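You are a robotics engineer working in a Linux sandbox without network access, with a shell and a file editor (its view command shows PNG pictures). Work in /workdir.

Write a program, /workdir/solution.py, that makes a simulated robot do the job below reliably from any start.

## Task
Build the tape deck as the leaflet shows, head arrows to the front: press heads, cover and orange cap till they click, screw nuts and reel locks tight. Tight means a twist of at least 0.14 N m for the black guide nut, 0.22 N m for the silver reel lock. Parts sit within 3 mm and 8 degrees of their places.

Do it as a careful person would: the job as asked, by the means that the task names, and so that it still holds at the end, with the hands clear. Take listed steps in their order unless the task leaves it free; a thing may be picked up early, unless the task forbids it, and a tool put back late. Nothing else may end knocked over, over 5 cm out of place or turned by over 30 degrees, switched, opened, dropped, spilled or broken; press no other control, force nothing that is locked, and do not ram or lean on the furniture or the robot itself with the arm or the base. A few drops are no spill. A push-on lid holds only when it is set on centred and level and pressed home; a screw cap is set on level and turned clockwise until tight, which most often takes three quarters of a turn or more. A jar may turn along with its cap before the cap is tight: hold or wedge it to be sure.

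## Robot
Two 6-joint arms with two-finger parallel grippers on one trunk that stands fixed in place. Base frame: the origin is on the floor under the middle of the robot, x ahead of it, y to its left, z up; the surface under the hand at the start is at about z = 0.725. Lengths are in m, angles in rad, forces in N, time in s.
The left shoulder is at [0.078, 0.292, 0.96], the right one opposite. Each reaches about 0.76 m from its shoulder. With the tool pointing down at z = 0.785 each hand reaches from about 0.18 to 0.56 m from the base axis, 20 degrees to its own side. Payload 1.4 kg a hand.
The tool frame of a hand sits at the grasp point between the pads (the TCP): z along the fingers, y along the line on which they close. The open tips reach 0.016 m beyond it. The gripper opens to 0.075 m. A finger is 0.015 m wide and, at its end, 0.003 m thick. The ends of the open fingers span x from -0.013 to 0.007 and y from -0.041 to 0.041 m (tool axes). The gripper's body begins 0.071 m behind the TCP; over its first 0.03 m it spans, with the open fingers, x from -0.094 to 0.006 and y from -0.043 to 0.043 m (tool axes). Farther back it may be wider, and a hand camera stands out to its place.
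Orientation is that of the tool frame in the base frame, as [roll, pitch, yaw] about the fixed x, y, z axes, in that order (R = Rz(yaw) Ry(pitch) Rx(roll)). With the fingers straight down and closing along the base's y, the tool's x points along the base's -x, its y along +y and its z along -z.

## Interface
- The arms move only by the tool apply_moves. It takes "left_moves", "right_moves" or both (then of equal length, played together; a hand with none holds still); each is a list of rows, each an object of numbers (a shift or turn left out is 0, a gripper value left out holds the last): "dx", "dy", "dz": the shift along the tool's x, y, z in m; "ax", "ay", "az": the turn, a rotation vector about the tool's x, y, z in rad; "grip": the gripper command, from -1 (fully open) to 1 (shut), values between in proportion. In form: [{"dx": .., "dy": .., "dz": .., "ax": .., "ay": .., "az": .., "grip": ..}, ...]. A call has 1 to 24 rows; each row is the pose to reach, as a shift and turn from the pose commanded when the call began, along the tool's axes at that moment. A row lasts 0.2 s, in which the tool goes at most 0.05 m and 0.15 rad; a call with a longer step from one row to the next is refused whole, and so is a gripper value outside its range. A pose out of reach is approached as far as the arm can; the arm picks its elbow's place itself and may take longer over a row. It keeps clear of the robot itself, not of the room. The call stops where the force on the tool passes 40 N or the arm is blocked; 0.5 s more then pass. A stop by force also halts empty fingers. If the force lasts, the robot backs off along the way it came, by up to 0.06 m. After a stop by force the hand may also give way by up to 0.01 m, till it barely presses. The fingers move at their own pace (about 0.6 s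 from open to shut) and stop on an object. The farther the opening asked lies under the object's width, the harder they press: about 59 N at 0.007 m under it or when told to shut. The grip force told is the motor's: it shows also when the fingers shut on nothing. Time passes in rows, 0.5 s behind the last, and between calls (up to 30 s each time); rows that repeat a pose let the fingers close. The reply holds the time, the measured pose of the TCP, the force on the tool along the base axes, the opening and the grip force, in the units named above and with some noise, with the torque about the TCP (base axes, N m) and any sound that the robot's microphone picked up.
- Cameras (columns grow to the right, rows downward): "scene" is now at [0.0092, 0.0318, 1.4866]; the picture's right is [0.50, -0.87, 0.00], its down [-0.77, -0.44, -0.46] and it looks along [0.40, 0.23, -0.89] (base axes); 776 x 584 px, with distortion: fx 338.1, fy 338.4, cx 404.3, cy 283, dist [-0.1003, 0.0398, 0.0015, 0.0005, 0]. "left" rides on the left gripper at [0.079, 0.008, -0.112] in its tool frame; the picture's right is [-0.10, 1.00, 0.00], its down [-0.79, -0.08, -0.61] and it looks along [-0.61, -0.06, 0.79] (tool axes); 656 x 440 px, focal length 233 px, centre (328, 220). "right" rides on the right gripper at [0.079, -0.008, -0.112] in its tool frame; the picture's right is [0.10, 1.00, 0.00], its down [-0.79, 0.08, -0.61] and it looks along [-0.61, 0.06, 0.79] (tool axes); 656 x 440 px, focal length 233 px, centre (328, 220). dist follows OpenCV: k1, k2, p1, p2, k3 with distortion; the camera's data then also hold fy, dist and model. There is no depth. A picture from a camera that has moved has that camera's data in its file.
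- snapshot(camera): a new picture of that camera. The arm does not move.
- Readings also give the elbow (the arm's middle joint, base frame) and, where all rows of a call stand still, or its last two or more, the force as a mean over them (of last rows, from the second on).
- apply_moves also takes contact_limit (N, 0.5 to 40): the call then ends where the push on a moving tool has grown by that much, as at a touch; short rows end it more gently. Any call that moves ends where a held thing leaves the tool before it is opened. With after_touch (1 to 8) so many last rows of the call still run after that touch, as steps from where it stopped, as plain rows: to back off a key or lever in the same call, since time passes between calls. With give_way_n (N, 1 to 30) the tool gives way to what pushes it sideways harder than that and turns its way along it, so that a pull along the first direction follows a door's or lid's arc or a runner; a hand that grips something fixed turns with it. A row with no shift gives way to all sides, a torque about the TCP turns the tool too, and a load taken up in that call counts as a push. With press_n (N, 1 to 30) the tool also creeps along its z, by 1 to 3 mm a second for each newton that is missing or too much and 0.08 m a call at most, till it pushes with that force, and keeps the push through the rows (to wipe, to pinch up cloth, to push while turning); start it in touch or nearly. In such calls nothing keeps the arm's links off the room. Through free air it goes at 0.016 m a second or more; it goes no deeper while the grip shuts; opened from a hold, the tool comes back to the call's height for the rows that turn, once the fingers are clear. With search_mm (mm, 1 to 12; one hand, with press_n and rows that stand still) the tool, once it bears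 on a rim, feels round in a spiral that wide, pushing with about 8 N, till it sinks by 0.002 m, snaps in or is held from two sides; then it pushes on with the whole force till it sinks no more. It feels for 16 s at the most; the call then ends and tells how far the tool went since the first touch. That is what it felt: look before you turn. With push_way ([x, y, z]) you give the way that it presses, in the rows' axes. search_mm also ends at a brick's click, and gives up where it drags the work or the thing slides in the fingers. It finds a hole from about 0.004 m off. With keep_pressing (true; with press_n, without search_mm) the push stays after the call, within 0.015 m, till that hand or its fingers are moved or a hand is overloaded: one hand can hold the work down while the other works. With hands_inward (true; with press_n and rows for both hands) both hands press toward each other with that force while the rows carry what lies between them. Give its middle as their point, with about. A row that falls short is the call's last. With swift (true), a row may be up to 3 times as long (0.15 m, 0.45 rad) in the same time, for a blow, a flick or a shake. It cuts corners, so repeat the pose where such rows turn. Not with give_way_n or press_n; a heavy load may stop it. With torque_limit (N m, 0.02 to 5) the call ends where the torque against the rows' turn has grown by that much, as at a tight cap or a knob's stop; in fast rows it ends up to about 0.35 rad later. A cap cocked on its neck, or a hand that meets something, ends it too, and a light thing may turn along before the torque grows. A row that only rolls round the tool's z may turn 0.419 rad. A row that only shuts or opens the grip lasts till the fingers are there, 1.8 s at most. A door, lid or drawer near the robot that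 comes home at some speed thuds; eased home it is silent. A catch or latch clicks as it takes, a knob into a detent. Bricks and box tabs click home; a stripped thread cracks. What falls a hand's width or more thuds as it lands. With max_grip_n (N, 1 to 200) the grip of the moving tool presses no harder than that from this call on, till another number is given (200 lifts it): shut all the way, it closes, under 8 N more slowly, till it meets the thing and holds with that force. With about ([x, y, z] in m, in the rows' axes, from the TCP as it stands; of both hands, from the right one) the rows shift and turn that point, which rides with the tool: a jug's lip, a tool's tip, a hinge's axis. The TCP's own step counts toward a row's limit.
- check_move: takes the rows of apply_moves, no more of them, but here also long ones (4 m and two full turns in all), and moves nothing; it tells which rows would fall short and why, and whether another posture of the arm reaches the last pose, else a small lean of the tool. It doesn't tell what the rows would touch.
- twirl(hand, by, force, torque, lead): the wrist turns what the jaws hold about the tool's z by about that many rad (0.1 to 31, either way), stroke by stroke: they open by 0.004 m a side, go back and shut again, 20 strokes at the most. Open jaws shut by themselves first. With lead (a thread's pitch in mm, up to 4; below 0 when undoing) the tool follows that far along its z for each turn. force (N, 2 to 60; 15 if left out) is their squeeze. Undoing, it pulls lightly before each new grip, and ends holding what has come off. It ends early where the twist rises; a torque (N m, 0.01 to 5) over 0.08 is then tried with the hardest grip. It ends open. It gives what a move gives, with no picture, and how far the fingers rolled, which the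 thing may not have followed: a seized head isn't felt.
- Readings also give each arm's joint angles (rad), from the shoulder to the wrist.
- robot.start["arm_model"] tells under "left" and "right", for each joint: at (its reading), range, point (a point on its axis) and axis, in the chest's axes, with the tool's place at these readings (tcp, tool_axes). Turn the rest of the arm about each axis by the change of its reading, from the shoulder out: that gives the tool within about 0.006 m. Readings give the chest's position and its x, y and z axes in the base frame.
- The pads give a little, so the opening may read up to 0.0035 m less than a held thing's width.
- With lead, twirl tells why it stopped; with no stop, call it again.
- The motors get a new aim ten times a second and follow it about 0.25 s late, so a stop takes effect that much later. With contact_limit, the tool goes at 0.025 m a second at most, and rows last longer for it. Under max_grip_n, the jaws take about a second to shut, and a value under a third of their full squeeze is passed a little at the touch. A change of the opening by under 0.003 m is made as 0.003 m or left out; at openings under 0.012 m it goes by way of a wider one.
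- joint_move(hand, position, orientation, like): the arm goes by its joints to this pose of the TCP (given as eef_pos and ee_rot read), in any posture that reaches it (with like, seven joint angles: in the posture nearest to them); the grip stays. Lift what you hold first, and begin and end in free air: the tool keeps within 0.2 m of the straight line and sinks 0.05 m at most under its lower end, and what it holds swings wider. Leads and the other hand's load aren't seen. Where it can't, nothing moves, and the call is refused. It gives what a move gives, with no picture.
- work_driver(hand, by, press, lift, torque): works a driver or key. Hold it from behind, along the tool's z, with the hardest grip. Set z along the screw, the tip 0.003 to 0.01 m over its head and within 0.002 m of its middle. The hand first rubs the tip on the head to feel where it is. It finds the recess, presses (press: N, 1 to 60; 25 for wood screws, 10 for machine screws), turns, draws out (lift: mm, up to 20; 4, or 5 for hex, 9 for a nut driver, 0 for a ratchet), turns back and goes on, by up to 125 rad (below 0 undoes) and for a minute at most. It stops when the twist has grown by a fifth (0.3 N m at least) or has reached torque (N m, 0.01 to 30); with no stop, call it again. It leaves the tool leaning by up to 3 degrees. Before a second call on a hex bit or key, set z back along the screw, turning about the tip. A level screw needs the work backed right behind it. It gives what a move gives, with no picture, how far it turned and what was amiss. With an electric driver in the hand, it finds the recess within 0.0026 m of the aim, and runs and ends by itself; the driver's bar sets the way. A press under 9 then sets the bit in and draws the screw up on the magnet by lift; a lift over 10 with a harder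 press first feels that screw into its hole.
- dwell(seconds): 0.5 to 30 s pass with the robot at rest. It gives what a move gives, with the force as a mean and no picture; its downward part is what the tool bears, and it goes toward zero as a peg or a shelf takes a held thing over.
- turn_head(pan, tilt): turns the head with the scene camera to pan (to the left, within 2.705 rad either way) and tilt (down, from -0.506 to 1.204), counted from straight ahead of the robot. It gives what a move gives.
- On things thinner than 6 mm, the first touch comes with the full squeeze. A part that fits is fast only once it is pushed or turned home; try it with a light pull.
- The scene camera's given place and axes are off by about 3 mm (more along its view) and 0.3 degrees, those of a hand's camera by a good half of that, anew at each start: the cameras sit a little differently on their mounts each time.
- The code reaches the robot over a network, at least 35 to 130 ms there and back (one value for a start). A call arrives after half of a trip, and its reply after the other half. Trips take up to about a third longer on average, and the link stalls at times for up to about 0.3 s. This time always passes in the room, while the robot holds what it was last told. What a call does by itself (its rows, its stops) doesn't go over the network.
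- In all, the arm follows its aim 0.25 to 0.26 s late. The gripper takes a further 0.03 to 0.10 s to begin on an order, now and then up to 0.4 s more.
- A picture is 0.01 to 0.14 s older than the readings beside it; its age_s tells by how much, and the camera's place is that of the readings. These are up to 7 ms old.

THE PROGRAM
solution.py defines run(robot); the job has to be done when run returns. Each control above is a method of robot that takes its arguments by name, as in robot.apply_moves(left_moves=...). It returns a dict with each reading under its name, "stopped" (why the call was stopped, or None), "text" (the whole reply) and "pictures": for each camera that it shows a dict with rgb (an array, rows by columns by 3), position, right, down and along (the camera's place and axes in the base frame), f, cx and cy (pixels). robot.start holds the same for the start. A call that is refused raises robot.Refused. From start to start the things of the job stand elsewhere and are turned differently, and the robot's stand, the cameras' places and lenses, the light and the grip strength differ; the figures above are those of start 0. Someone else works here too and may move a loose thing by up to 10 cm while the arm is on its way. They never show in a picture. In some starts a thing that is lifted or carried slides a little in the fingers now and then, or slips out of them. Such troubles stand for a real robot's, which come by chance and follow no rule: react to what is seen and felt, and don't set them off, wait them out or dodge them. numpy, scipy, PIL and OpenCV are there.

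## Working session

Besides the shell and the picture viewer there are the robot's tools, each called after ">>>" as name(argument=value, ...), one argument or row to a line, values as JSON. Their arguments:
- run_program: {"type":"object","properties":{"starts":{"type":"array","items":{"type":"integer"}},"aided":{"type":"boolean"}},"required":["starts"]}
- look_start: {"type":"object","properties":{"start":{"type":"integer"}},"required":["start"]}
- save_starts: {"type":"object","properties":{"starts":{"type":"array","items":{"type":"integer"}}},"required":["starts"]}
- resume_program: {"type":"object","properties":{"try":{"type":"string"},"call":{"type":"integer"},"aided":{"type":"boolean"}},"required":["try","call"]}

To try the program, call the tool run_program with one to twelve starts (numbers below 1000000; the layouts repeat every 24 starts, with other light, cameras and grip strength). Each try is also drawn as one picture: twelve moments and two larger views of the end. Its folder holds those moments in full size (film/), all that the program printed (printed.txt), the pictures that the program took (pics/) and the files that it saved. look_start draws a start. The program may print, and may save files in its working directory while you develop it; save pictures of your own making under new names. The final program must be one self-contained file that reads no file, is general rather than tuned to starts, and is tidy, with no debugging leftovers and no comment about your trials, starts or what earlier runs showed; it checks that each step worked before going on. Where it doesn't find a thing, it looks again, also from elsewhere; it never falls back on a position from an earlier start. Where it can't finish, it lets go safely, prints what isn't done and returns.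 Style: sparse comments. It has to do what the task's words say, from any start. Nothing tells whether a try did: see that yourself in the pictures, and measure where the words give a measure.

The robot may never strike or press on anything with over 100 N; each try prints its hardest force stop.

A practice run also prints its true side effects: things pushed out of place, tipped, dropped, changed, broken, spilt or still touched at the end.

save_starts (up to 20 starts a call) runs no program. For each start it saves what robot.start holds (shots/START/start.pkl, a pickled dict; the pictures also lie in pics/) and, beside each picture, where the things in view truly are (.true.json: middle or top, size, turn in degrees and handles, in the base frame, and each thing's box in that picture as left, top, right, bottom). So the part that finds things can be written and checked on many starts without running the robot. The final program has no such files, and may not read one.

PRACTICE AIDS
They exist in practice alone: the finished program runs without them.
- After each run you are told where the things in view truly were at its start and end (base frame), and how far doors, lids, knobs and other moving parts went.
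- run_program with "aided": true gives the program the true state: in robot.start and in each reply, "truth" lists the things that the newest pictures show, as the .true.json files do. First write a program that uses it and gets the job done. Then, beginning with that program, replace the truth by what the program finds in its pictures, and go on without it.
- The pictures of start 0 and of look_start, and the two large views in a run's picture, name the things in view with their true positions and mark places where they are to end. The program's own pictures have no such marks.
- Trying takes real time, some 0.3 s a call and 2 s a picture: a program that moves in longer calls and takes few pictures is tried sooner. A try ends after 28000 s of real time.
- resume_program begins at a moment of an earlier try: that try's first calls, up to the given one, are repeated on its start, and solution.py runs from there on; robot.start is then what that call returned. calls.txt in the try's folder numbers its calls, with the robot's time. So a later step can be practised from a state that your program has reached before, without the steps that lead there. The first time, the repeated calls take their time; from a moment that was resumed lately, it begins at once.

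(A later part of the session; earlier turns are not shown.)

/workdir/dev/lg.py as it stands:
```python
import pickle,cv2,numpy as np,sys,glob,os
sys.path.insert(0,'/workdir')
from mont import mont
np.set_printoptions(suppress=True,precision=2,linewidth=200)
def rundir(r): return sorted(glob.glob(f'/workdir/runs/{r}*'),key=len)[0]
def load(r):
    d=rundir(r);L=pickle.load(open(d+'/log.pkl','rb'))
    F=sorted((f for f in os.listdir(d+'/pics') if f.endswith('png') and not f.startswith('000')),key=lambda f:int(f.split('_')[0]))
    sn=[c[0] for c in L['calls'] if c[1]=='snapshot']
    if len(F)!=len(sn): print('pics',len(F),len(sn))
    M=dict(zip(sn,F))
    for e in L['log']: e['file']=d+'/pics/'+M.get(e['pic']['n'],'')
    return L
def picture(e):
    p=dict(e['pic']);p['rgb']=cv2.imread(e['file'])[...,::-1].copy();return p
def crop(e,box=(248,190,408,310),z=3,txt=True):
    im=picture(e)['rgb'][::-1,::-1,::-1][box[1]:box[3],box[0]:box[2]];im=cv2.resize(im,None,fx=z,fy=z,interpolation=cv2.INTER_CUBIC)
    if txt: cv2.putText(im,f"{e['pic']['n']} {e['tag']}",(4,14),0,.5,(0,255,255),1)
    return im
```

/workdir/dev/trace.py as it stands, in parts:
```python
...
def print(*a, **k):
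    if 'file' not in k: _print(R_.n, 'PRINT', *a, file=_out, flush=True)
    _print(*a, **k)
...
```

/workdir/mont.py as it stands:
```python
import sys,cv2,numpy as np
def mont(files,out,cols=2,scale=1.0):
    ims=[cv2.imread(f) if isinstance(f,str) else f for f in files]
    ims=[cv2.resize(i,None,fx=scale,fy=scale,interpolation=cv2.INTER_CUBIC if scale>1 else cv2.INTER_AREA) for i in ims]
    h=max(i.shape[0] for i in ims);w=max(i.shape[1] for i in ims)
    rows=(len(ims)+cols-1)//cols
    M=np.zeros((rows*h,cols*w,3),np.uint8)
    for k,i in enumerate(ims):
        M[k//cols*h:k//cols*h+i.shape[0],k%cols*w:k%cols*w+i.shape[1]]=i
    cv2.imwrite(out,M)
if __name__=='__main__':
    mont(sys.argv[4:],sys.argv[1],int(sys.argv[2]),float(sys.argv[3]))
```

```bash
cd /workdir && cat src/40_arm.py
```

```text
# ---------------------------------------------------------------- arm

DOWN = frame(turn=(0, np.pi, 0))
LINKS = np.array([(0, 0, 0), (20, 0, 0), (0, 0, 264), (245, 0, 60), (0, 0, -74), (0, 0, 0)], float)
AXES = np.eye(3)[[2, 1, 1, 1, 0, 2]]
WRIST = np.array([-44, 0, -166.3])
LOWEST = np.array([-2.5, -1.5, -1.33, -3.1, -1.5, -2.06])
HIGHEST = np.array([2.5, 2.05, 1.48, -.035, 1.5, 2.06])
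STIFFNESS = np.array([80, 80, 80, 10, 10, 10]) * 1e3
FRICTION = np.array([.2, .45, .6, .45, .3, .2]) * DEG  # how far a joint lags before it slides
FLEX = np.array([.1, .17, .08, .09, .09, .09])  # give beyond the motor, for each unit of lag under load
SHAKE = np.array([.2, .24, -.4, .4, .4, .4]) * DEG
RUN_UP = 2 * FRICTION + np.array([.35, .6, .6, .6, .5, .5]) * DEG


def tool_turn(heading, pitch):
    """Fingers down, then leaning towards the heading; they close across it."""
    return spin(heading) @ frame(turn=(0, -pitch, 0)) @ DOWN


def heading_of(tool):
    return np.arctan2(-tool[0, 1], tool[1, 1])


def pitch_of(tool):
    return np.arcsin(tool[:3, 2] @ spin(heading_of(tool))[:3, 0])


class Linkage:
    def __init__(self, side):
        self.base = np.array([60., 300. if side == "left" else -300., 960.])

    def joints(self, q):
        T, frames = frame(self.base), []
        for link, axis, angle in zip(LINKS, AXES, q):
            T = T @ frame(link, axis * angle)
            frames.append(T)
        return frames

    def forward(self, q):
        return self.joints(q)[-1] @ frame(WRIST) @ DOWN

    def jacobian(self, q, point):
        frames = np.array(self.joints(q))
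        axes = np.einsum("nij,nj->ni", frames[:, :3, :3], AXES)
        return np.c_[np.cross(axes, point - frames[:, :3, 3]), axes].T

    def angles(self, T):
        R = T[:3, :3] @ DOWN[:3, :3]
        wrist = T[:3, 3] - R @ WRIST - self.base
        turn = np.arctan2(wrist[1], wrist[0])
        R = spin(-turn)[:3, :3] @ R
        pitch = np.arctan2(R[0, 2], R[2, 2])
        out = norm(wrist[:2]) - LINKS[1, 0] - LINKS[4, 2] * np.sin(pitch)
        up = wrist[2] - LINKS[4, 2] * np.cos(pitch)
        upper, fore = norm(LINKS[2:4])
        bend = np.arccos(np.clip((out ** 2 + up ** 2 - upper ** 2 - fore ** 2) / (2 * upper * fore), -1, 1))
        shoulder = np.arctan2(out, up) - np.arctan2(fore * np.sin(bend), upper + fore * np.cos(bend))
        elbow = bend - np.arctan2(LINKS[3, 0], LINKS[3, 2])
        return np.array([turn, shoulder, elbow, pitch - shoulder - elbow, -np.arcsin(R[1, 2]),
                         np.arctan2(R[1, 0], R[1, 1])])


def leeway(q):
    """How far the joints are from their limits; a straight elbow counts sooner."""
    return min((q - LOWEST - (0, 0, .25, 0, 0, 0)).min(), (HIGHEST - q).min())


class Calibration:
    """Kalman filter for what lies between the motors' readings and the true poses of the hand and the deck."""
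    OFFSET, PLAY, SHIFT, MOUNT, DECK = slice(0, 6), slice(6, 12), slice(12, 15), slice(15, 21), slice(21, 27)
    PLAY_SIZE = np.array([.2, .08, .08, .15, .2, .2]) * DEG

    def __init__(self, linkage, mount):
        self.linkage, self.mount = linkage, mount
        self.deck = np.eye(4)
        self.x = np.zeros(27)
        self.forget()

    def forget(self):
        self.P = np.diag(np.r_[np.array([1.2, 1.2, 1.2, 2.5, 2.5, 2.5]) * DEG, self.PLAY_SIZE, [7] * 3,
                               1.3, 1.3, 2, [.2 * DEG] * 3, .5, .5, 1.2, np.array([.6, .6, .2]) * DEG] ** 2)

    def error(self):
        return self.x[self.OFFSET] + self.x[self.PLAY]

    def tool(self, q):
        return frame(self.x[self.SHIFT]) @ self.linkage.forward(q + self.error())

    def lens(self):
        return self.mount @ frame(*self.x[self.MOUNT].reshape(2, 3))

    def camera(self, q):
        return self.tool(q) @ self.lens()

    def reading(self, T):
        return self.linkage.angles(frame(-self.x[self.SHIFT]) @ T) - self.error()

    def moved(self, travel):
        keep = np.ones(27)
        keep[self.PLAY] = np.exp(-norm(travel) / .3)
        keep[6] *= np.exp(-abs(travel[0]) / .02)
        self.x *= keep
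        self.P *= np.outer(keep, keep)
        self.P[self.PLAY, self.PLAY] += np.diag(self.PLAY_SIZE ** 2 * (1 - keep[self.PLAY] ** 2))

    def sensitivity(self, q):
        """How the deck would seem to move in the picture with each unknown."""
        camera, origin = self.camera(q), self.deck[:3, 3]
        R = camera[:3, :3]
        joints = self.linkage.jacobian(q + self.error(), origin - self.x[self.SHIFT])
        mount = np.block([[R, np.cross(R.T, origin - camera[:3, 3]).T], [np.zeros((3, 3)), R]])
        return np.c_[-joints, -joints, -np.eye(6)[:, :3], -mount, np.eye(6)]

    def doubt(self, q):
        H = self.sensitivity(q)
        return H @ self.P @ H.T + spread(.1, .02)

    def correct(self, change):
        self.x += change
        self.deck = nudge(self.deck, self.x[self.DECK])
        self.x[self.DECK] = 0

    def saw(self, q, fit):
        doubt = self.doubt(q)
        gain = self.P @ self.sensitivity(q).T @ np.linalg.inv(doubt)
        self.P -= gain @ (doubt - fit.doubt) @ gain.T
        self.correct(gain @ twist(self.deck, fit.pose))

    def touched(self, q, point, height, on_deck):
        row = np.zeros(27)
        if on_deck:
            row[self.DECK] = -np.r_[UP, np.cross(point - self.deck[:3, 3], UP)]
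        row[self.OFFSET] = row[self.PLAY] = self.linkage.jacobian(q + self.error(), point - self.x[self.SHIFT])[2]
        row[self.SHIFT] = UP
        gain = self.P @ row / (row @ self.P @ row + .3 ** 2)
        self.P -= np.outer(gain, row @ self.P)
        self.correct(gain * (height - point[2]))


class Arm:
    """Moves are queued as joint readings, and sent by go()."""

    def __init__(self, robot, side):
        self.robot, self.side = robot, side
        self.linkage = Linkage(side)
        self.aim = self.read_pose(robot.start)
        self.q = self.last = self.linkage.angles(self.aim)
        self.calibration = Calibration(self.linkage, inv(self.aim) @ lens_pose(robot.start["pictures"][side]))
        self.rows, self.heard, self.gain = [], "", 1.
        self.lead, self.glides = None, 0
        self.adrift = False  # a stop leaves the robot's own aim known only roughly
        self.read(robot.start)
        self.goal, self.jaws = self.pose, self.opening

    def read_pose(self, reply):
        turn = Rotation.from_euler("xyz", reply[self.side + "_ee_rot"])
        return frame(np.array(reply[self.side + "_eef_pos"]) * 1e3, turn.as_rotvec())

    def sense(self, T):
        q = self.linkage.angles(T)
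        lag = self.linkage.angles(self.aim) - q
        q = q - FLEX * (lag - lag.clip(-FRICTION, FRICTION))
        self.calibration.moved(q - self.q)
        self.q = q

    def read(self, reply):
        """Takes in a reply; tells why its move ended early, if it did."""
        stopped = reply.get("stopped") or next((key for key in reply if "out of reach" in key), None)
        if stopped:
            self.aim, self.adrift = self.read_pose(reply), True
        self.sense(self.read_pose(reply))
        self.opening, self.posture = reply[self.side + "_finger_gap"] * 1e3, list(reply[self.side + "_joint angles"])
        self.force = np.array(reply[self.side + "_contact_force"])
        self.torque = np.array(reply[self.side + "_ft_torque"])
        self.heard += str(reply.get("heard") or "")
        return stopped

    @property
    def pose(self):
        return self.calibration.tool(self.q)

    def bearing(self, point):
        return np.arctan2(*(point - self.linkage.base)[1::-1])

    def turn_to(self, heading):
        """The turn from the hand's heading to this one, the way round that the wrist can go."""
        ahead = self.bearing(self.goal[:3, 3])
        return wrap(heading - ahead) - wrap(heading_of(self.goal) - ahead)

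    def solve(self, T):
        """Joint readings for the pose; the tool leans outwards as far as it must."""
        axis = spin(self.bearing(T[:3, 3]))[:3, 1]
        for lean in np.arange(0, 70, 1.) * DEG:
            q = self.calibration.reading(swing(T, T[:3, 3], -lean * axis))
            if leeway(q) > 0:
                return q
        raise Setback("a pose is out of reach")

    def queue(self, q):
        self.last = np.clip(q, LOWEST + (0, 0, .06, 0, 0, 0), HIGHEST - .005)
        self.rows.append((self.last, self.jaws))

    def wait(self, rows=1):
        for _ in range(rows):
            self.queue(self.last)

    def fingers(self, opening):
        self.jaws = opening
        self.wait()

    def shake(self):
        """A dying wiggle, which leaves the joints in the middle of their friction."""
        q = self.last
        for share in (1, -1, .7, -.5, .3, 0):
            self.queue(q + share * SHAKE)

    def settle(self):
        """In free air, after a stop: tells the robot its aim afresh."""
        if self.adrift and not self.go():
            aim = self.linkage.forward(self.last)
            try:
                reply = self.robot.joint_move(hand=self.side, position=(aim[:3, 3] / 1e3).tolist(), like=self.posture,
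                                              orientation=Rotation.from_matrix(aim[:3, :3]).as_euler("xyz").tolist())
            except self.robot.Refused:
                return
            self.aim, self.adrift = aim, False
            self.read(reply)

    def line(self, T, pace=30):
        step = twist(self.goal, T)
        n = int(max(norm(step[:3]) / pace, norm(step[3:]) / .13)) + 1
        for k in range(1, n + 1):
            self.queue(self.solve(nudge(self.goal, step * k / n)))
        self.goal = T

    def glide(self, T):
        """Comes down to the pose with a run-up, so that each joint lags as it did before and as it will further down."""
        q = self.solve(T)
        way = q - self.solve(lift(T, -8))
        way = np.where(way < -1e-6, -1, 1) * np.maximum(np.abs(way), RUN_UP)
        if self.lead is None:
            self.lead = -np.sign(way) * FRICTION
        for share in (1, 1, .6, .3, .1, 0, 0):
            self.queue(q + self.lead + share * way)
        self.goal = T

    def learn(self):
        """After a glide through free air: notes how far the aim has to lead the joints."""
        self.goal, self.glides = self.pose, self.glides + 1
        self.lead = self.lead + (self.last - self.q - self.lead) / min(self.glides, 3)

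    def sink(self, depth, pace):
        """Goes on straight down after a glide."""
        for step in np.linspace(0, depth, int(abs(depth) / pace) + 2)[1:]:
            self.queue(self.solve(lift(self.goal, -step)) + self.lead)
        self.goal = lift(self.goal, -depth)
        self.wait()

    def arc(self, centre, turn, pace):
        n = int(norm(turn) / pace) + 1
        for k in range(1, n + 1):
            self.queue(self.solve(swing(self.goal, centre, turn * k / n)))
        self.goal = swing(self.goal, centre, turn)

    def rise(self, height):
        if self.goal[2, 3] < height - 1:
            self.line(lift(self.goal, height - self.goal[2, 3]))

    def travel(self, T, height):
        """Up to the height, across by the joints, and down to the pose."""
        self.lead, self.glides = None, 0
        self.rise(height)
        self.settle()
        end = lift(T, max(0, height - T[2, 3]))
        a, b = self.last, self.solve(end)
        n = int(max(np.abs(b - a).max() / .125, norm(twist(self.goal, end)[3:]) / .125,
                    norm(end[:3, 3] - self.goal[:3, 3]) / 40)) + 1
        for k in range(1, n + 1):
            A = self.calibration.tool(a + (b - a) * k / n)
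            self.queue(self.solve(lift(A, max(0, height - A[2, 3]))))
        self.goal = end
        self.line(T)

    def press(self, point, force):
        """Bears straight down on the point with this force (N), and eases off again."""
        give = force * (1 + FLEX) * self.linkage.jacobian(self.q, point)[2] / STIFFNESS
        for share in (.3, .6, .85, 1, 1, 1, .7, .4, .2, .05):
            self.queue(self.q - share * give)
        self.goal = self.pose

    def go(self, **options):
        """Sends the queued rows; tells why the arm stopped early, if it did."""
        pending, self.rows = self.rows, []
        limit = np.array([50, .15]) * (3 if options.get("swift") else 1)
        while pending:
            rows, origin, before = [], inv(self.aim), np.zeros(6)
            while pending and len(rows) < 24:
                q, jaws = pending[0]
                T = self.linkage.forward(q)
                if (norm(twist(self.aim, T).reshape(2, 3)) > .95 * limit).any():
                    pending.insert(0, ((self.linkage.angles(self.aim) + q) / 2, jaws))
                    continue
                row = twist(np.eye(4), origin @ T)
                if (norm((row - before).reshape(2, 3)) > .99 * limit).any():
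                    break
                pending.pop(0)
                self.aim, before = T, row
                rows.append(dict(zip(("dx", "dy", "dz", "ax", "ay", "az"), (row / ([1e3] * 3 + [1] * 3)).tolist()),
                                 grip=float(np.clip(1 - jaws / 37.5, -1, 1))))
            stopped = self.read(self.robot.apply_moves(**{self.side + "_moves": rows}, **options))
            if stopped:
                self.last, self.goal = self.q, self.pose
                return stopped

    def park(self):
        self.rise(940)
        self.queue(np.array([1.3 if self.side == "left" else -1.3, -.2, 0, -.5, 0, 0]))
        self.goal = self.calibration.tool(self.last)

    def snapshot(self):
        picture = self.robot.snapshot(camera=self.side)["pictures"][self.side]
        self.sense(lens_pose(picture) @ inv(self.calibration.mount))
        return View(picture, self.calibration.camera(self.q), self.gain)
```

```bash
cd /workdir && cat dev/o.sh dev/trace.py dev/show.py; ls runs | tail -8; dev/o.sh 018_start2 "== 3" 170 | head -60
```

```text
#!/bin/bash
# o.sh run_start [from-regex] [width] [drop-regex]: condensed log
sed -n "/${2:-==}/,\$p" /workdir/runs/$1/out.txt | grep -v "look \|${4:-zzzz}" | sed 's/  */ /g; s/\[ /[/g; s/ \]/]/g; s/array(//g; s/\. / /g; s/\.\]/]/g' | cut -c1-${3:-150}

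import traceback as _tb
class Traced(Job):
    tag = 'start'; step = None
    def true(s, kind, near):
        things = getattr(s.robot, 'things', None)
        if not things: return None
        for t in things:
            if 'deck' in t['name']: s.TD = spin(t['yaw'] * DEG, (t['centre'][0] * 1e3, t['centre'][1] * 1e3, t['centre'][2] * 1e3 + 3))
        if not hasattr(s, 'TD'): return None
        C = s.deck @ inv(s.TD); c = [(put(C, np.array(t['centre']) * 1e3), t) for t in things if t['name'] == kind.name]
        if not c: return None
        p, t = min(c, key=lambda x: norm(x[0] - near))
        return p, t['yaw'] * DEG + yaw_of(C), t['tilt']
    def err(s, part):
        t = s.true(part.kind, part.centre)
        if t is None: return f"tilt {tilt_of(part.pose) / DEG:.0f}"
        return f"t-e {(t[0] - part.centre).round(1)}" + (f" yaw {wrap(t[1] - yaw_of(part.pose)) / DEG:.0f}" if part.kind.turns else '') + f" tilt {t[2]}/{tilt_of(part.pose) / DEG:.0f}"
    def align(s):
        before = s.arm.pose; s.aligned = Job.align(s)
        LOG.append(dict(tag=s.tag, pic=s.robot.pic, truth=getattr(s.robot, 'things', None), q=s.arm.q, tool=s.arm.pose, cam=s.camera, deck=s.deck, board=s.board, opening=s.arm.opening,
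                        aligned=s.aligned, aim=s.arm.aim, gain=s.arm.gain, done=[LEAFLET.index(x) for x in s.done], step=s.step, held=s.held and (s.held.kind.name, s.held.pose)))
        P('   look', s.tag, '' if s.aligned else 'NOT ALIGNED', twist(before, s.arm.pose)[:3])
        return s.aligned
    def orient(s): P('ORIENT'); Job.orient(s)
    def survey(s, kinds, near=None):
        s.tag = 'survey'; Job.survey(s, kinds, near)
        P('SURVEY', [k.name for k in s.missing(kinds)], '; '.join(f"{p.kind.name.split()[-2][:5]} {p.kind.name.split()[-1]} {p.score:.2f} {p.centre.round()} t{tilt_of(p.pose) / DEG:.0f}" for p in s.loose()))
    def inspect(s, part):
        s.tag = 'above'; r = Job.inspect(s, part)
        P(' inspect', r and f"{r.score:.2f} moved {(r.centre - part.centre).round(1)} {s.err(r)}" or f"None at {part.centre.round()} was {part.score:.2f}", [(p.kind.name, round(float(p.score), 2)) for p in s.sightings if p.overlaps(part) and p is not r] or ''); return r
    def feel(s, h):
        C = Job.feel(s, h); p = s.arm.pose[:3, 3]; P(' feel', h, 'corr', (p - put(inv(C), p)).round(1), 'tips', fingertips(s.arm.pose, s.arm.opening)[:, 2].min() - h, 'Fz', s.arm.force[2], 'mount', s.arm.calibration.x[15:18].round(1), 'deck', s.deck[2, 3], tilt_of(s.deck) / DEG); return C
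    def find_between_fingers(s, part, guess):
        r = Job.find_between_fingers(s, part, guess)
        P('  between', 'blind' if r is part else round(float(r.score), 2), s.err(r), 'miss', twist(s.arm.pose, frame(r.centre) @ s.grip)[:3].round(1)); return r
    def approach(s, step):
        r = part, take, place, direct = Job.approach(s, step); c = s.arm.calibration; s.grip = frame(-part.centre) @ take.pose
        P(' plan', direct, part.centre.round(), 'pitch', round(pitch_of(take.pose) / DEG), 'take', round(take.cost), round(take.opening), (c.reading(take.pose) / DEG).round(), 'place', round(place.cost), round(place.opening), (c.reading(place.pose) / DEG).round()); return r
    def pick(s, part, take):
        s.tag = 'pick'; Job.pick(s, part, take); P(' picked', s.arm.opening, 'tips', fingertips(s.arm.pose, s.arm.opening)[:, 2].min() - s.load.low)
    def watch_load(s, *a):
        old = s.load; Job.watch_load(s, *a); LOG[-1]['held'] = (s.held.kind.name, s.held.pose); LOG[-1]['taken'] = s.taken
        P('  load', s.held.score, 'ch', (s.load.centre - old.centre).round(1), s.err(s.load), *(('off', s.offset(LEAFLET[s.step]).round(1)) if s.tag == 'hover' else ()))
    def line_up(s, step, turn, aside, *a):
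        s.tag = 'hover'; n = s.robot.n; Job.line_up(s, step, turn, aside, *a); s.aside = aside; s.passes = (s.robot.n - n) // 2
    def set_on(s, *a): s.tag = 'hover'; return Job.set_on(s, *a)
    def release(s, *a): s.tag = 'after'; return Job.release(s, *a)
    def set_down(s, place): P(' SETDOWN'); Job.set_down(s, place)
    def peck(s, step):
        e = s.err(s.load); d = Job.peck(s, step); P(' PECK', s.passes, s.aside[:2].round(1), 'depth', d, 'off', s.offset(step)[:2].round(1), 'F', s.arm.force, e); return d
    def click_home(s, step):
        n = len(s.robot.calls); r = Job.click_home(s, step); P(' CLICK', r, len(s.robot.calls) - n, repr(s.arm.heard), s.offset(step).round(1)); return r
    def start_thread(s, step):
        h = heading_of(s.arm.pose); n = len(s.robot.calls); r = Job.start_thread(s, step); P(' THREAD', r, 'turned', round(wrap(h - heading_of(s.arm.pose)) / DEG), s.offset(step).round(1), [(c[3]['left_eef_pos'][2], c[3]['left_contact_force'][2]) for c in s.robot.calls[n:]]); return r
    def lower(s, step):
        r = Job.lower(s, step); P(' lowered', r, s.offset(step).round(1), s.arm.force); return r
    def regrip(s, foot, *a):
        m, f = s.arm.torque[2], s.arm.force; h = heading_of(s.arm.pose); Job.regrip(s, foot, *a)
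        P('  stroke M', m, 'F', f, 'from', round(h / DEG), 'to', round(heading_of(s.arm.pose) / DEG), 'pads', (put(s.arm.pose, (0, 0, 10)) - foot).round(1), s.arm.opening)
    def tighten(s, step, foot):
        n = len(s.robot.calls); h = heading_of(s.arm.pose); r = Job.tighten(s, step, foot)
        P(' TIGHTEN', r, wrap(h - heading_of(s.arm.pose)) / DEG, [c[3]['left_ft_torque'][2] for c in s.robot.calls[n:]], s.robot.calls[-1][3]['left_gripper_force']); return r
    def sitting(s, step):
        s.tag = 'after'; p = Job.sitting(s, step); t = s.true(step.kind, p.centre); m = twist(s.seat(step), p.pose)
        P(' SITS', p.score, m[:3].round(1), round(m[5] / DEG), 'truth', t and ((t[0] - put(s.seat(step), step.kind.middle)).round(1), round(wrap(t[1] - yaw_of(s.deck)) / DEG), t[2])); return p
    def carry_out(s, step):
        s.step = LEAFLET.index(step); P('==', s.step, step.kind.name, 'clock', s.robot.clock, 'cpu', round(_time.process_time())); Job.carry_out(s, step); dump()
    def give_up(s, part): P(' GIVEUP', part.score, part.centre.round(), round(tilt_of(part.pose) / DEG)); Job.give_up(s, part)
    def resume(s, step): P('RESUME'); return Job.resume(s, step)
_print = print
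def print(*a, **k):
    if 'file' not in k: _print(R_.n, 'PRINT', *a, file=_out, flush=True)
    _print(*a, **k)
_run = run
def traced(robot, job):
    global R_, Job
    R_ = robot = Rec(robot); base = Job; P('layout', layout(robot))
    made = job(robot)
    try:
        for stage in (made.build, made.withdraw):
            try: stage()
            except (Setback, robot.Refused) as trouble: print(f"Stopped: {trouble}")
        print('todo', len(made.todo))
    except Exception: P(_tb.format_exc()); print(_tb.format_exc()[-500:])
    P('END', robot.clock, _time.process_time()); dump()
# show.py run n1 n2 ... : crops round the fingers, with the model's held part drawn in
import sys;sys.path.insert(0,'/workdir/dev')
from lg import *
from core import *
K={k.name:k for k in KINDS}
def draw(e,parts=(),box=(248,180,408,300),z=3,gamma=.8):
    p=picture(e);v=View(p,e['cam']);im=np.uint8(255*(p['rgb']/255)**gamma)[::-1,::-1,::-1][box[1]:box[3],box[0]:box[2]];im=cv2.resize(im,None,fx=z,fy=z,interpolation=cv2.INTER_CUBIC)
    parts=list(parts)+([(K[e['held'][0]],e['cam']@e['held'][1])] if e.get('held') else [])
    for k,T in parts:
        ed=v.visible_edges(k.shape,T,gripper(e['opening']).at(e['tool']))
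        for u in v.project(T,ed[:,:3])[0]: cv2.circle(im,tuple(np.int32(((np.array([655,439])-u-box[:2]+.5)*z-.5).round())),1,(255,0,255),-1)
    cv2.putText(im,f"{e['pic']['n']} {e['tag']}",(4,14),0,.5,(0,255,255),1);return im
if __name__=='__main__':
    ims=[];box=(248,180,408,300);z=3
    for a in sys.argv[1:]:
        if a=='wide': box=(128,110,528,410);z=1.2
        elif a=='full': box=(0,0,656,440);z=.75
        elif a=='near': box=(248,180,408,300);z=3
        elif '_' in a: L=load(a)
        else: ims.append(draw(min(L['log'],key=lambda e:abs(e['pic']['n']-int(a))),box=box,z=z))
    mont(ims,'/workdir/v/a.png',3)
016_start54
016_start6
017_start11
017_start2
017_start3
018_start11
018_start2
018_start3
104 == 3 head cover clock 250.3 cpu 57
107 inspect 0.90 moved [-1.7 -0.8 -1.9] tilt 0 
107 plan True [509 -4 751] pitch 20 take 37 56 [-33 70 -48 -33 -16 -56] place 40 56 [2 32 9 -39 -19 -93]
109 between 0.91 tilt 0 miss [0 2.7 -2.3]
111 between 0.88 tilt 1 miss [1 0.7 -1.7]
113 between 0.89 tilt 1 miss [-1 -1.2 -1]
115 load 0.83 ch [0.5 0.4 -0.1] tilt 1
115 picked 37.4 tips 15.87
116 !! apply the held thing left the tool; the commanded pose is now the 
116 PRINT head cover: stopped in row 8 (left hand): the held thing left the tool; the commanded pose is now the measured one
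116 RESUME
120 SITS 0.02 [-0 -0 1.6] 180 truth None
120 GIVEUP 0.31 [607 -255 740] 0
148 SURVEY ['head cover'] silve reel 0.84 [607 537 747] t0; reel lock 0.92 [458 589 744] t0; gold reel 0.82 [605 -2 748] t0; guide nut 0.96 [399 590 744] t0; reel lock 0.
148 PRINT head cover: it is not to be found
148 RESUME
151 SITS 0.02 [0 -0 1.4] -180 truth None
179 SURVEY ['head cover'] reel lock 0.95 [458 591 744] t0; silve reel 0.84 [607 537 747] t0; gold reel 0.82 [605 -2 748] t0; guide nut 0.96 [399 590 744] t0; reel lock 0.
179 GIVEUP 0.26 [643 -100 752] 0
207 SURVEY ['head cover'] reel lock 0.95 [458 591 744] t0; silve reel 0.84 [607 537 747] t0; gold reel 0.82 [605 -2 748] t0; reel lock 0.90 [452 -59 744] t0; guide nut 0.
207 PRINT head cover: it is not to be found
207 RESUME
210 SITS 0.02 [0 -0 1.7] 180 truth None
238 SURVEY ['head cover'] reel lock 0.95 [458 590 744] t0; silve reel 0.84 [607 537 747] t0; gold reel 0.82 [605 -2 748] t0; reel lock 0.90 [452 -59 744] t0; guide nut 0.
241 inspect None at [398 155 802] was 0.26 
276 SURVEY ['head cover'] reel lock 0.95 [458 590 744] t0; silve reel 0.84 [607 537 747] t0; gold reel 0.82 [605 -2 748] t0; reel lock 0.90 [452 -59 744] t0; guide nut 0.
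278 inspect None at [392 264 803] was 0.42 
280 inspect 0.50 moved [1.4 15.3 0.5] tilt 0 
280 plan True [396 350 803] pitch 0 take 23 56 [15 26 21 -47 1 74] place 31 56 [6 33 9 -41 1 84]
282 between 0.26 tilt 0 miss [1.8 -2.1 0.3]
285 between 0.23 tilt 0 miss [1.2 0 -0.8]
288 between 0.24 tilt 0 miss [-0 -1.2 0.2]
291 between 0.24 tilt 0 miss [1 0.3 0.6]
292 PRINT head cover: the fingers do not get a good hold of it
292 RESUME
295 SITS 0.02 [0 -0 1.6] 180 truth None
297 inspect 0.46 moved [0.9 4.6 1.4] tilt 0 
297 plan True [397 355 804] pitch 0 take 22 56 [16 26 20 -46 1 74] place 31 56 [6 33 9 -41 1 84]
299 between 0.24 tilt 0 miss [-0.8 -5.7 -1.4]
301 between 0.25 tilt 0 miss [1.1 -0.9 0.1]
304 between 0.27 tilt 0 miss [0.4 -0.3 -1.6]
306 between 0.28 tilt 0 miss [-0.1 -1.1 0.9]
309 between 0.22 tilt 0 miss [-0.4 0.4 0.6]
312 between 0.29 tilt 0 miss [-0.7 0.1 -0.4]
313 PRINT head cover: the fingers do not get a good hold of it
313 RESUME
316 SITS 0.02 [0 -0 1.8] -180 truth None
318 inspect 0.38 moved [0.6 0.8 -0.2] tilt 0 
318 plan True [398 356 804] pitch 0 take 22 56 [16 27 20 -46 1 73] place 31 56 [6 33 9 -41 1 84]
320 between 0.3 tilt 0 miss [-1.5 -2.8 -4.3]
322 between 0.31 tilt 0 miss [-0.1 -0.5 -2.1]
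324 between 0.31 tilt 0 miss [0 0.9 -1.3]
327 between 0.26 tilt 0 miss [0.5 0.2 -0.1]
330 between 0.31 tilt 0 miss [0.6 -1.1 -0.6]
333 between 0.28 tilt 0 miss [0.6 0.6 1.6]
334 PRINT head cover: the fingers do not get a good hold of it
334 PRINT Stopped: the head cover has failed 6 times
336 PRINT todo 14
336 END 844.1 191.29
```

```bash
cd /workdir && cat dev/rec.py dev/full.py dev/raw.py; ls runs/018_start2; python dev/raw.py 018_start2 113 118; dev/o.sh 018_start11 "== 3" 170 | head -30; dev/o.sh 018_start3 "== 3" 170 | head -40
```

```text
# ---- dev recording
import pickle as _pk, time as _time
np.set_printoptions(suppress=True, precision=2, linewidth=220)
_out = open('out.txt', 'w')
LOG = []
class Rec:
    def __init__(s, robot):
        s.r = robot; s.start = robot.start; s.Refused = robot.Refused; s.n = 0; s.truth = {}; s.calls = []; s.last = None; s.pic = None; s.clock = 0
        s.note(robot.start)
    def note(s, r):
        if 'truth' in r and r['truth']: s.things = r['truth']
    def __getattr__(s, k):
        f = getattr(s.r, k)
        def g(**kw):
            r = f(**kw); s.n += 1; s.note(r); s.clock = r.get('clock', s.clock)
            s.calls.append((s.n, k, kw, {a: b for a, b in r.items() if a not in ('pictures', 'truth')}))
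            if k == 'snapshot':
                p = r['pictures'][kw['camera']]; s.pic = dict({a: b for a, b in p.items() if a != 'rgb'}, n=s.n, cam=kw['camera'])
            else:
                ex = {a: b for a, b in r.items() if a not in s.start and 'joints allow' not in a and 'mean force' not in a and a != 'truth' and a != 'stops so far' and not a.startswith('stopped')}
                if ex or r.get('stopped'): P('   !!', k[:5], str(r.get('stopped') or '').split('(left hand):')[-1][:60], str(ex or '')[:150])
            return r
        return g
R_ = None
def P(*a): print(R_.n if R_ else 0, *[round(float(x), 2) if isinstance(x, (float, np.floating)) else x for x in a], file=_out, flush=True)
def dump():
    _pk.dump(dict(log=LOG, calls=R_.calls, start={k: v for k, v in R_.start.items() if k != 'pictures'}), open('log.pkl', 'wb'))
_TAB={0: [0.2747, 0.1912, 1.0336, 0.3183, -0.1003, 0.9754], 1: [0.3115, 0.238, 0.9749, 0.2668, -0.061, 1.0151], 2: [0.2397, 0.487, 1.0292, 0.2569, -0.0906, 1.024], 3: [0.236, 0.4948, 0.9752, 0.2627, -0.0839, 1.0265], 4: [0.3073, 0.2484, 1.0272, 0.2702, -0.033, 0.9759], 5: [0.3197, 0.2322, 1.0042, 0.3138, -0.1122, 0.9754], 6: [0.2962, 0.2603, 1.0335, 0.2703, -0.0302, 1.0028], 7: [0.2296, 0.4999, 0.975, 0.2662, -0.0585, 0.9761], 8: [0.2381, 0.4885, 1.0052, 0.2661, -0.0619, 0.9752], 9: [0.2066, 0.5149, 0.9746, 0.3001, -0.3992, 0.9749], 10: [0.3252, 0.2249, 1.0121, 0.3187, -0.1002, 0.9755], 11: [0.1999, 0.5248, 1.0183, 0.2724, -0.0236, 0.9766], 12: [0.3162, 0.2362, 0.975, 0.2638, -0.0693, 0.9753], 13: [0.2288, 0.5001, 0.9747, 0.2703, -0.0343, 0.9758], 14: [0.2307, 0.4967, 0.9754, 0.2625, -0.0767, 0.9754], 15: [0.232, 0.498, 0.9751, 0.2701, -0.045, 0.9962], 16: [0.2414, 0.4852, 1.0075, 0.2565, -0.0952, 1.0226], 17: [0.232, 0.4999, 0.9756, 0.3191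, -0.0966, 0.9757], 18: [0.1992, 0.5179, 1.0181, 0.2716, -0.0208, 0.9757], 19: [0.2391, 0.4929, 0.9743, 0.2573, -0.0828, 1.014], 20: [0.2283, 0.496, 1.0054, 0.3192, -0.0985, 0.9756], 21: [0.2302, 0.4931, 1.0216, 0.3148, -0.1086, 0.9756], 22: [0.2077, 0.5133, 1.0268, 0.2715, -0.0252, 1.0003], 23: [0.2525, 0.4739, 0.9756, 0.3194, -0.0987, 0.9767]}
def layout(robot): return min(_TAB,key=lambda k:norm(np.array(_TAB[k])-np.r_[robot.start['left_eef_pos'],robot.start['right_eef_pos']]))

def run(robot): traced(robot, Traced)
import sys;sys.path.insert(0,'/workdir/dev')
from lg import *
L=pickle.load(open(rundir(sys.argv[1])+'/log.pkl','rb'))
for n,k,kw,r in L['calls']:
    if int(sys.argv[2])<=n<=int(sys.argv[3]):
        if k=='snapshot': print(n,'snap',r.get('clock'), r.get('left_eef_pos'));continue
        rows=kw.get('left_moves',[])
        print(n,k[:5],len(rows),{a:b for a,b in kw.items() if a!='left_moves'} or '',r['clock'],(np.array(r['left_eef_pos'])*1e3).round(1),(np.array(r['left_joint angles'])*57.3).round(1),r['left_contact_force'],r['left_ft_torque'][2],r['left_finger_gap'],r['left_gripper_force'],r.get('heard') or '','last dz %.1f'%(rows[-1]['dz']*1e3) if rows else '')
calls.txt
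film
film.png
log.pkl
out.txt
pics
printed.txt
solution.py
113 snap None None
114 apply 1 {'max_grip_n': 200} 272.1 [510.6   2.9 770.4] [ 32.4  70.1   0.   41.6  57.5  74.2 -56.7] [-2.9, 1.8, 0.3] -0.05 0.0374 51.2  last dz 0.0
115 snap None None
116 apply 18  274.8 [520.7  63.1 881.1] [ 26.4  56.8   0.   42.3  70.2  74.2 -62.6] [-0.7, 0.2, -1.2] 0.02 0.0 35.9  last dz -202.1
117 apply 6  276.8 [518.9  63.6 910.6] [ 26.4  58.1   0.   33.1  78.   74.2 -62.6] [-4.0, 2.1, -1.1] -0.02 0.015 0.0  last dz -27.2
118 joint 0 {'hand': 'left', 'position': [0.5204110838705869, 0.06324335142045218, 0.909849785716239], 'like': [0.461, 1.014, 0.0, 0.578, 1.361, 1.295, -1.093], 'orientation': [3.0959999999999996, 0.32800000000000096, 1.5550000000000002]} 277.6 [520.7  63.5 911. ] [ 26.3  58.6   0.   32.   78.5  74.2 -62.6] [-4.1, 2.6, -2.1] -0.02 0.015 0.0  
107 == 3 head cover clock 214.2 cpu 22
110 inspect 0.96 moved [-1.7 -0.4 0.3] tilt 0 
110 plan True [501 44 751] pitch 5 take 34 56 [-33 68 -45 -30 -5 -59] place 27 56 [-1 37 1 -47 0 -1]
112 between 0.91 tilt 0 miss [0.8 2.6 -2.2]
114 between 0.86 tilt 0 miss [0.1 0.3 0.1]
116 load 0.91 ch [-1.1 0.9 0] tilt 0
116 picked 37.4 tips 15.79
117 !! apply the held thing left the tool; the commanded pose is now the 
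117 PRINT head cover: stopped in row 8 (left hand): the held thing left the tool; the commanded pose is now the measured one
117 RESUME
121 SITS 0.01 [-0 0 1.7] 0 truth None
152 SURVEY ['head cover'] reel lock 0.98 [445 -8 744] t0; reel lock 0.96 [447 638 744] t0; gold reel 0.85 [597 45 750] t0; pinch roller 0.96 [448 145 744] t0; silve reel 
152 GIVEUP 0.32 [634 -88 740] 0
155 inspect None at [590 -91 740] was 0.29 
155 GIVEUP 0.26 [598 -202 739] 0
185 SURVEY ['head cover'] reel lock 0.98 [445 -8 744] t0; reel lock 0.96 [445 638 744] t0; guide roller 1.01 [337 150 733] t0; gold reel 0.85 [595 46 746] t0; pinch rolle
185 GIVEUP 0.21 [636 -91 740] 0
185 GIVEUP 0.15 [598 -203 739] 0
214 SURVEY ['head cover'] reel lock 0.98 [445 -8 744] t0; reel lock 0.96 [445 638 744] t0; guide roller 1.01 [337 150 733] t0; gold reel 0.85 [595 46 746] t0; pinch rolle
214 GIVEUP 0.11 [634 -87 740] 0
214 GIVEUP 0.1 [597 -204 739] 0
243 SURVEY ['head cover'] reel lock 0.98 [445 -8 744] t0; reel lock 0.96 [445 638 744] t0; guide roller 1.01 [337 150 733] t0; gold reel 0.85 [595 46 746] t0; pinch rolle
245 inspect None at [609 370 798] was 0.43 
247 inspect None at [566 269 799] was 0.26 [('silver reel lock', 0.3), ('capstan sleeve', 0.34), ('head cover', 0.16)]
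249 inspect 0.36 moved [1.7 -3.7 -1.5] tilt 0 
249 plan True [562 246 803] pitch 10 take 24 56 [-6 59 -39 -34 1 3] place 25 56 [-1 32 8 -54 -0 -1]
251 between 0.16 tilt 0 miss [-8.1 0.9 -11.1]
253 between 0.15 tilt 0 miss [-2.2 0.4 -4.7]
255 between 0.21 tilt 0 miss [0.7 1.1 -4.9]
257 between 0.22 tilt 0 miss [-0.1 -1.2 0.4]
92 == 3 head cover clock 205.5 cpu 36
94 inspect 0.88 moved [-1 -2.8 -2.3] tilt 0 
94 plan True [510 0 749] pitch 25 take 36 56 [-29 67 -41 -37 -24 -54] place 40 56 [6 34 5 -35 -27 -93]
96 between 0.85 tilt 0 miss [1.2 2 1.1]
98 load 0.91 ch [-0.5 -0.2 0.1] tilt 0
98 picked 37.4 tips 15.76
100 load 0.82 ch [0.2 0.5 -1] tilt 2 off [0.3 0 46.1]
102 load 0.77 ch [-0 0 -0] tilt 1 off [4 6.2 23.1]
104 load 0.75 ch [0 -0.4 0.4] tilt 1 off [0.1 0.2 4.8]
106 load 0.79 ch [-0 0.4 -0.2] tilt 1 off [0.1 0.1 8.8]
108 load 0.81 ch [-0 -0 0.1] tilt 1 off [-2.3 -2.3 15.3]
110 load 0.77 ch [0 0.2 0.1] tilt 1 off [-2 -1.8 14.3]
112 load 0.78 ch [-0 0 -0.1] tilt 0 off [-0 -1 13.3]
113 PECK 6 [0 0] depth -5.29 off [0.2 -0.2] F [-0.6 2.2 7.3] tilt 0
115 load 0.71 ch [-0.4 -1.7 0.1] tilt 1 off [-3.7 -4.8 11]
117 load 0.72 ch [0 -0.4 0] tilt 1 off [-2.6 -3.3 12.2]
119 load 0.72 ch [-0 0.2 0] tilt 1 off [-2.2 -1.4 12.1]
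121 load 0.71 ch [0 -0.1 -0] tilt 1 off [-1.9 -1.7 13.5]
123 load 0.71 ch [0 -0.1 0] tilt 1 off [-0.9 -0.9 14.2]
125 load 0.7 ch [-0 0.4 -0] tilt 1 off [2.1 0.7 18.6]
126 PECK 6 [0 0] depth 8.19 off [-0.7 -1] F [-0.4 1 1] tilt 1
127 !! apply {'heard': 'snap'}
127 CLICK True 1 'snap' [-1.6 -0.1 -2.5]
129 SITS 0.89 [0 -0 0.8] 180 truth None
129 == 4 capstan sleeve clock 256.3 cpu 37
132 inspect None at [653 100 748] was 0.46 
134 inspect None at [644 89 748] was 0.62 [('capstan sleeve', 0.44), ('capstan sleeve', 0.16)]
136 inspect 0.70 moved [-3.8 -7.1 -0] t-e [-16.2 0.3 7] tilt 0/0 
136 plan True [671 95 736] pitch 45 take 66 24 [-23 80 -55 -61 23 33] place 32 30 [-10 17 46 -106 -6 0]
138 PRINT capstan sleeve: it is not between the fingers
138 RESUME
141 SITS 0.08 [0.1 -0.1 5] 0 truth ([202.7, -119.3, -58.7]), -174, 0)
143 inspect 0.75 moved [1 1.3 -0] t-e [-17.1 -1 7] tilt 0/0 
143 plan True [672 96 736] pitch 45 take 75 24 [-22 80 -56 -61 23 32] place 32 30 [-10 17 46 -106 -6 0]
145 between 0.15 t-e [-20.7 -1.8 6.5] tilt 0/0 miss [-1.4 2 -7.3]
147 between 0.17 t-e [-26.5 -2.4 6.4] tilt 0/0 miss [4.1 0.7 -6.5]
149 between 0.19 t-e [-33.3 -3.8 6.3] tilt 0/0 miss [5.4 2 -3.4]
151 PRINT capstan sleeve: it is not between the fingers
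151 RESUME
154 SITS 0.06 [0.1 -0 4.9] 0 truth ([202.7, -119.2, -58.8]), -174, 0)
```

View /workdir/runs/018_start2/film.png

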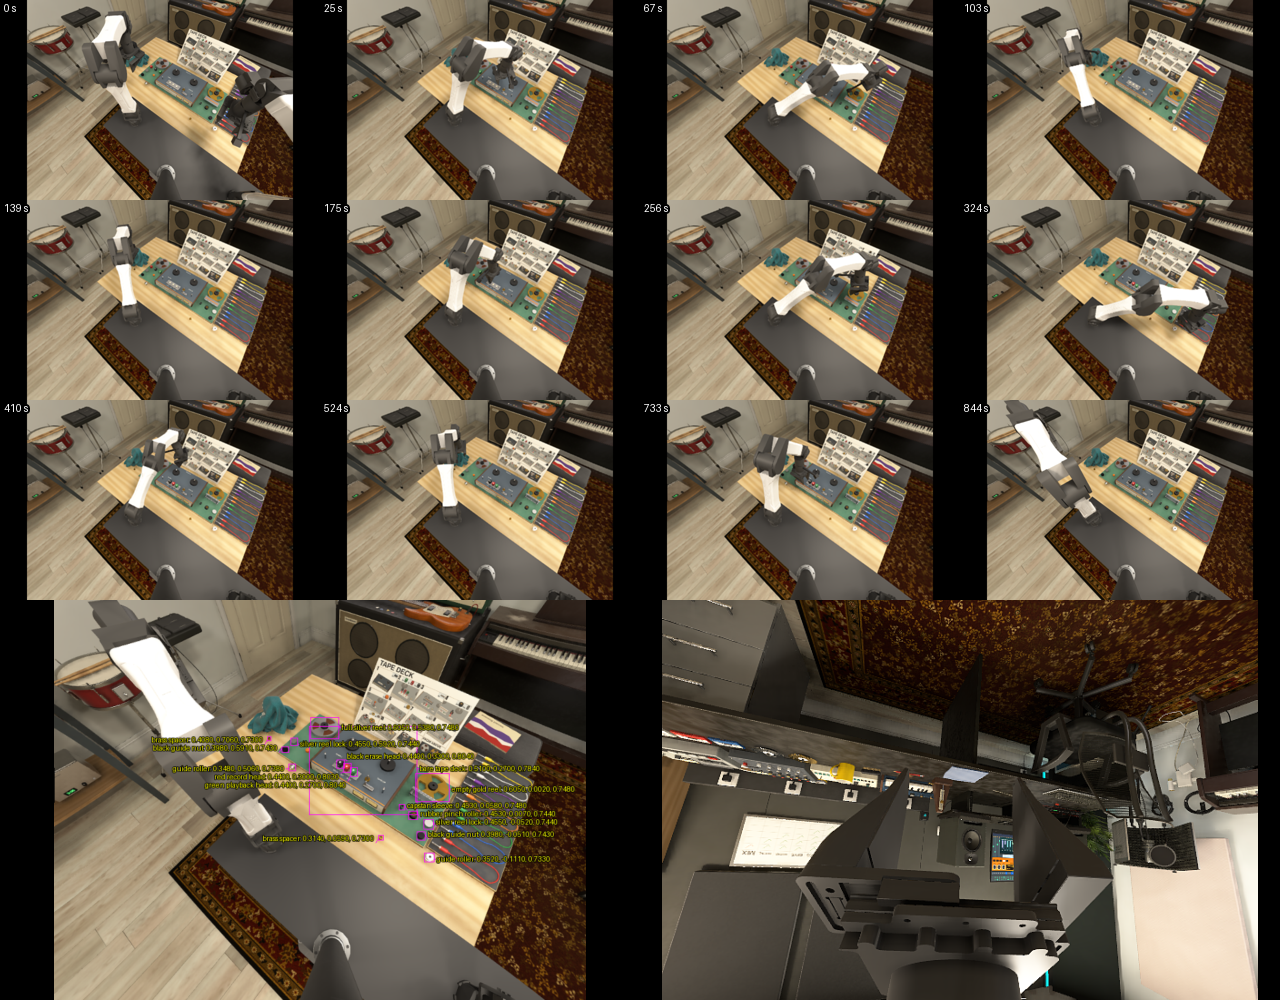

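```bash
cd /workdir && cat dev/lg.py | head -30; tail -30 runs/018_start2/printed.txt | cut -c1-300; python dev/raw.py 018_start11 115 118; grep -n "^11[4-7]" runs/018_start2/calls.txt | cut -c1-300
```

```text
import pickle,cv2,numpy as np,sys,glob,os
sys.path.insert(0,'/workdir')
from mont import mont
np.set_printoptions(suppress=True,precision=2,linewidth=200)
def rundir(r): return sorted(glob.glob(f'/workdir/runs/{r}*'),key=len)[0]
def load(r):
    d=rundir(r);L=pickle.load(open(d+'/log.pkl','rb'))
    F=sorted((f for f in os.listdir(d+'/pics') if f.endswith('png') and not f.startswith('000')),key=lambda f:int(f.split('_')[0]))
    sn=[c[0] for c in L['calls'] if c[1]=='snapshot']
    if len(F)!=len(sn): print('pics',len(F),len(sn))
    M=dict(zip(sn,F))
    for e in L['log']: e['file']=d+'/pics/'+M.get(e['pic']['n'],'')
    return L
def picture(e):
    p=dict(e['pic']);p['rgb']=cv2.imread(e['file'])[...,::-1].copy();return p
def crop(e,box=(248,190,408,310),z=3,txt=True):
    im=picture(e)['rgb'][::-1,::-1,::-1][box[1]:box[3],box[0]:box[2]];im=cv2.resize(im,None,fx=z,fy=z,interpolation=cv2.INTER_CUBIC)
    if txt: cv2.putText(im,f"{e['pic']['n']} {e['tag']}",(4,14),0,.5,(0,255,255),1)
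    return im
head cover: stopped in row 8 (left hand): the held thing left the tool; the commanded pose is now the measured one
head cover: it is not to be found
head cover: it is not to be found
head cover: the fingers do not get a good hold of it
head cover: the fingers do not get a good hold of it
head cover: the fingers do not get a good hold of it
Stopped: the head cover has failed 6 times
todo 14
115 apply 1 {'max_grip_n': 200} 232.7 [510.1  40.5 773. ] [ 32.6  67.6   0.   46.2  59.5  85.2 -59.6] [3.8, -2.6, 0.7] 0.02 0.0374 57.8  last dz -0.0
116 snap None None
117 apply 22  235.7 [512.9  79.4 883.9] [ 28.4  58.    0.   39.4  74.1  85.7 -51. ] [-1.6, 0.5, -0.5] 0.01 0.0 40.8  last dz -140.3
118 apply 7  237.9 [513.1  79.5 911.2] [ 28.4  58.5   0.   32.3  79.8  85.7 -51.1] [2.4, -1.3, 0.0] 0.0 0.0151 0.1  last dz -29.9
114:114 272.1 s apply_moves
115:115 272.1 s snapshot
116:116 274.8 s apply_moves
117:117 276.8 s apply_moves
```

```bash
cd /workdir && python - <<'E'
import sys;sys.path.insert(0,'dev')
from lg import *
for r in ('018_start2','018_start11'):
    L=load(r)
    last=None
    for e in L['log']:
        if e['pic']['n']<105 or not e['truth']: continue
        for t in e['truth']:
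            if 'cover' in t['name'] or 'cap' in t['name'].split():
                s=(t['name'],tuple(np.round(t['centre'],3)),t['yaw'],t['tilt'])
                if 'cover' in t['name'] and s!=last: print(r,e['pic']['n'],s); last=s
    print([t['name'] for t in L['log'][20]['truth']])
E
python dev/show.py 018_start2 full 115 120 122 124 126 128
```

```text
['bare tape deck', 'brass spacer', 'guide roller', 'brass spacer', 'guide roller', 'capstan sleeve', 'rubber pinch roller', 'full silver reel', 'empty gold reel', 'black guide nut', 'silver reel lock', 'black guide nut', 'silver reel lock', 'black erase head', 'red record head', 'green playback head']
['bare tape deck', 'brass spacer', 'guide roller', 'brass spacer', 'guide roller', 'capstan sleeve', 'rubber pinch roller', 'full silver reel', 'empty gold reel', 'black guide nut', 'silver reel lock', 'black guide nut', 'silver reel lock', 'black erase head', 'red record head', 'green playback head']
```

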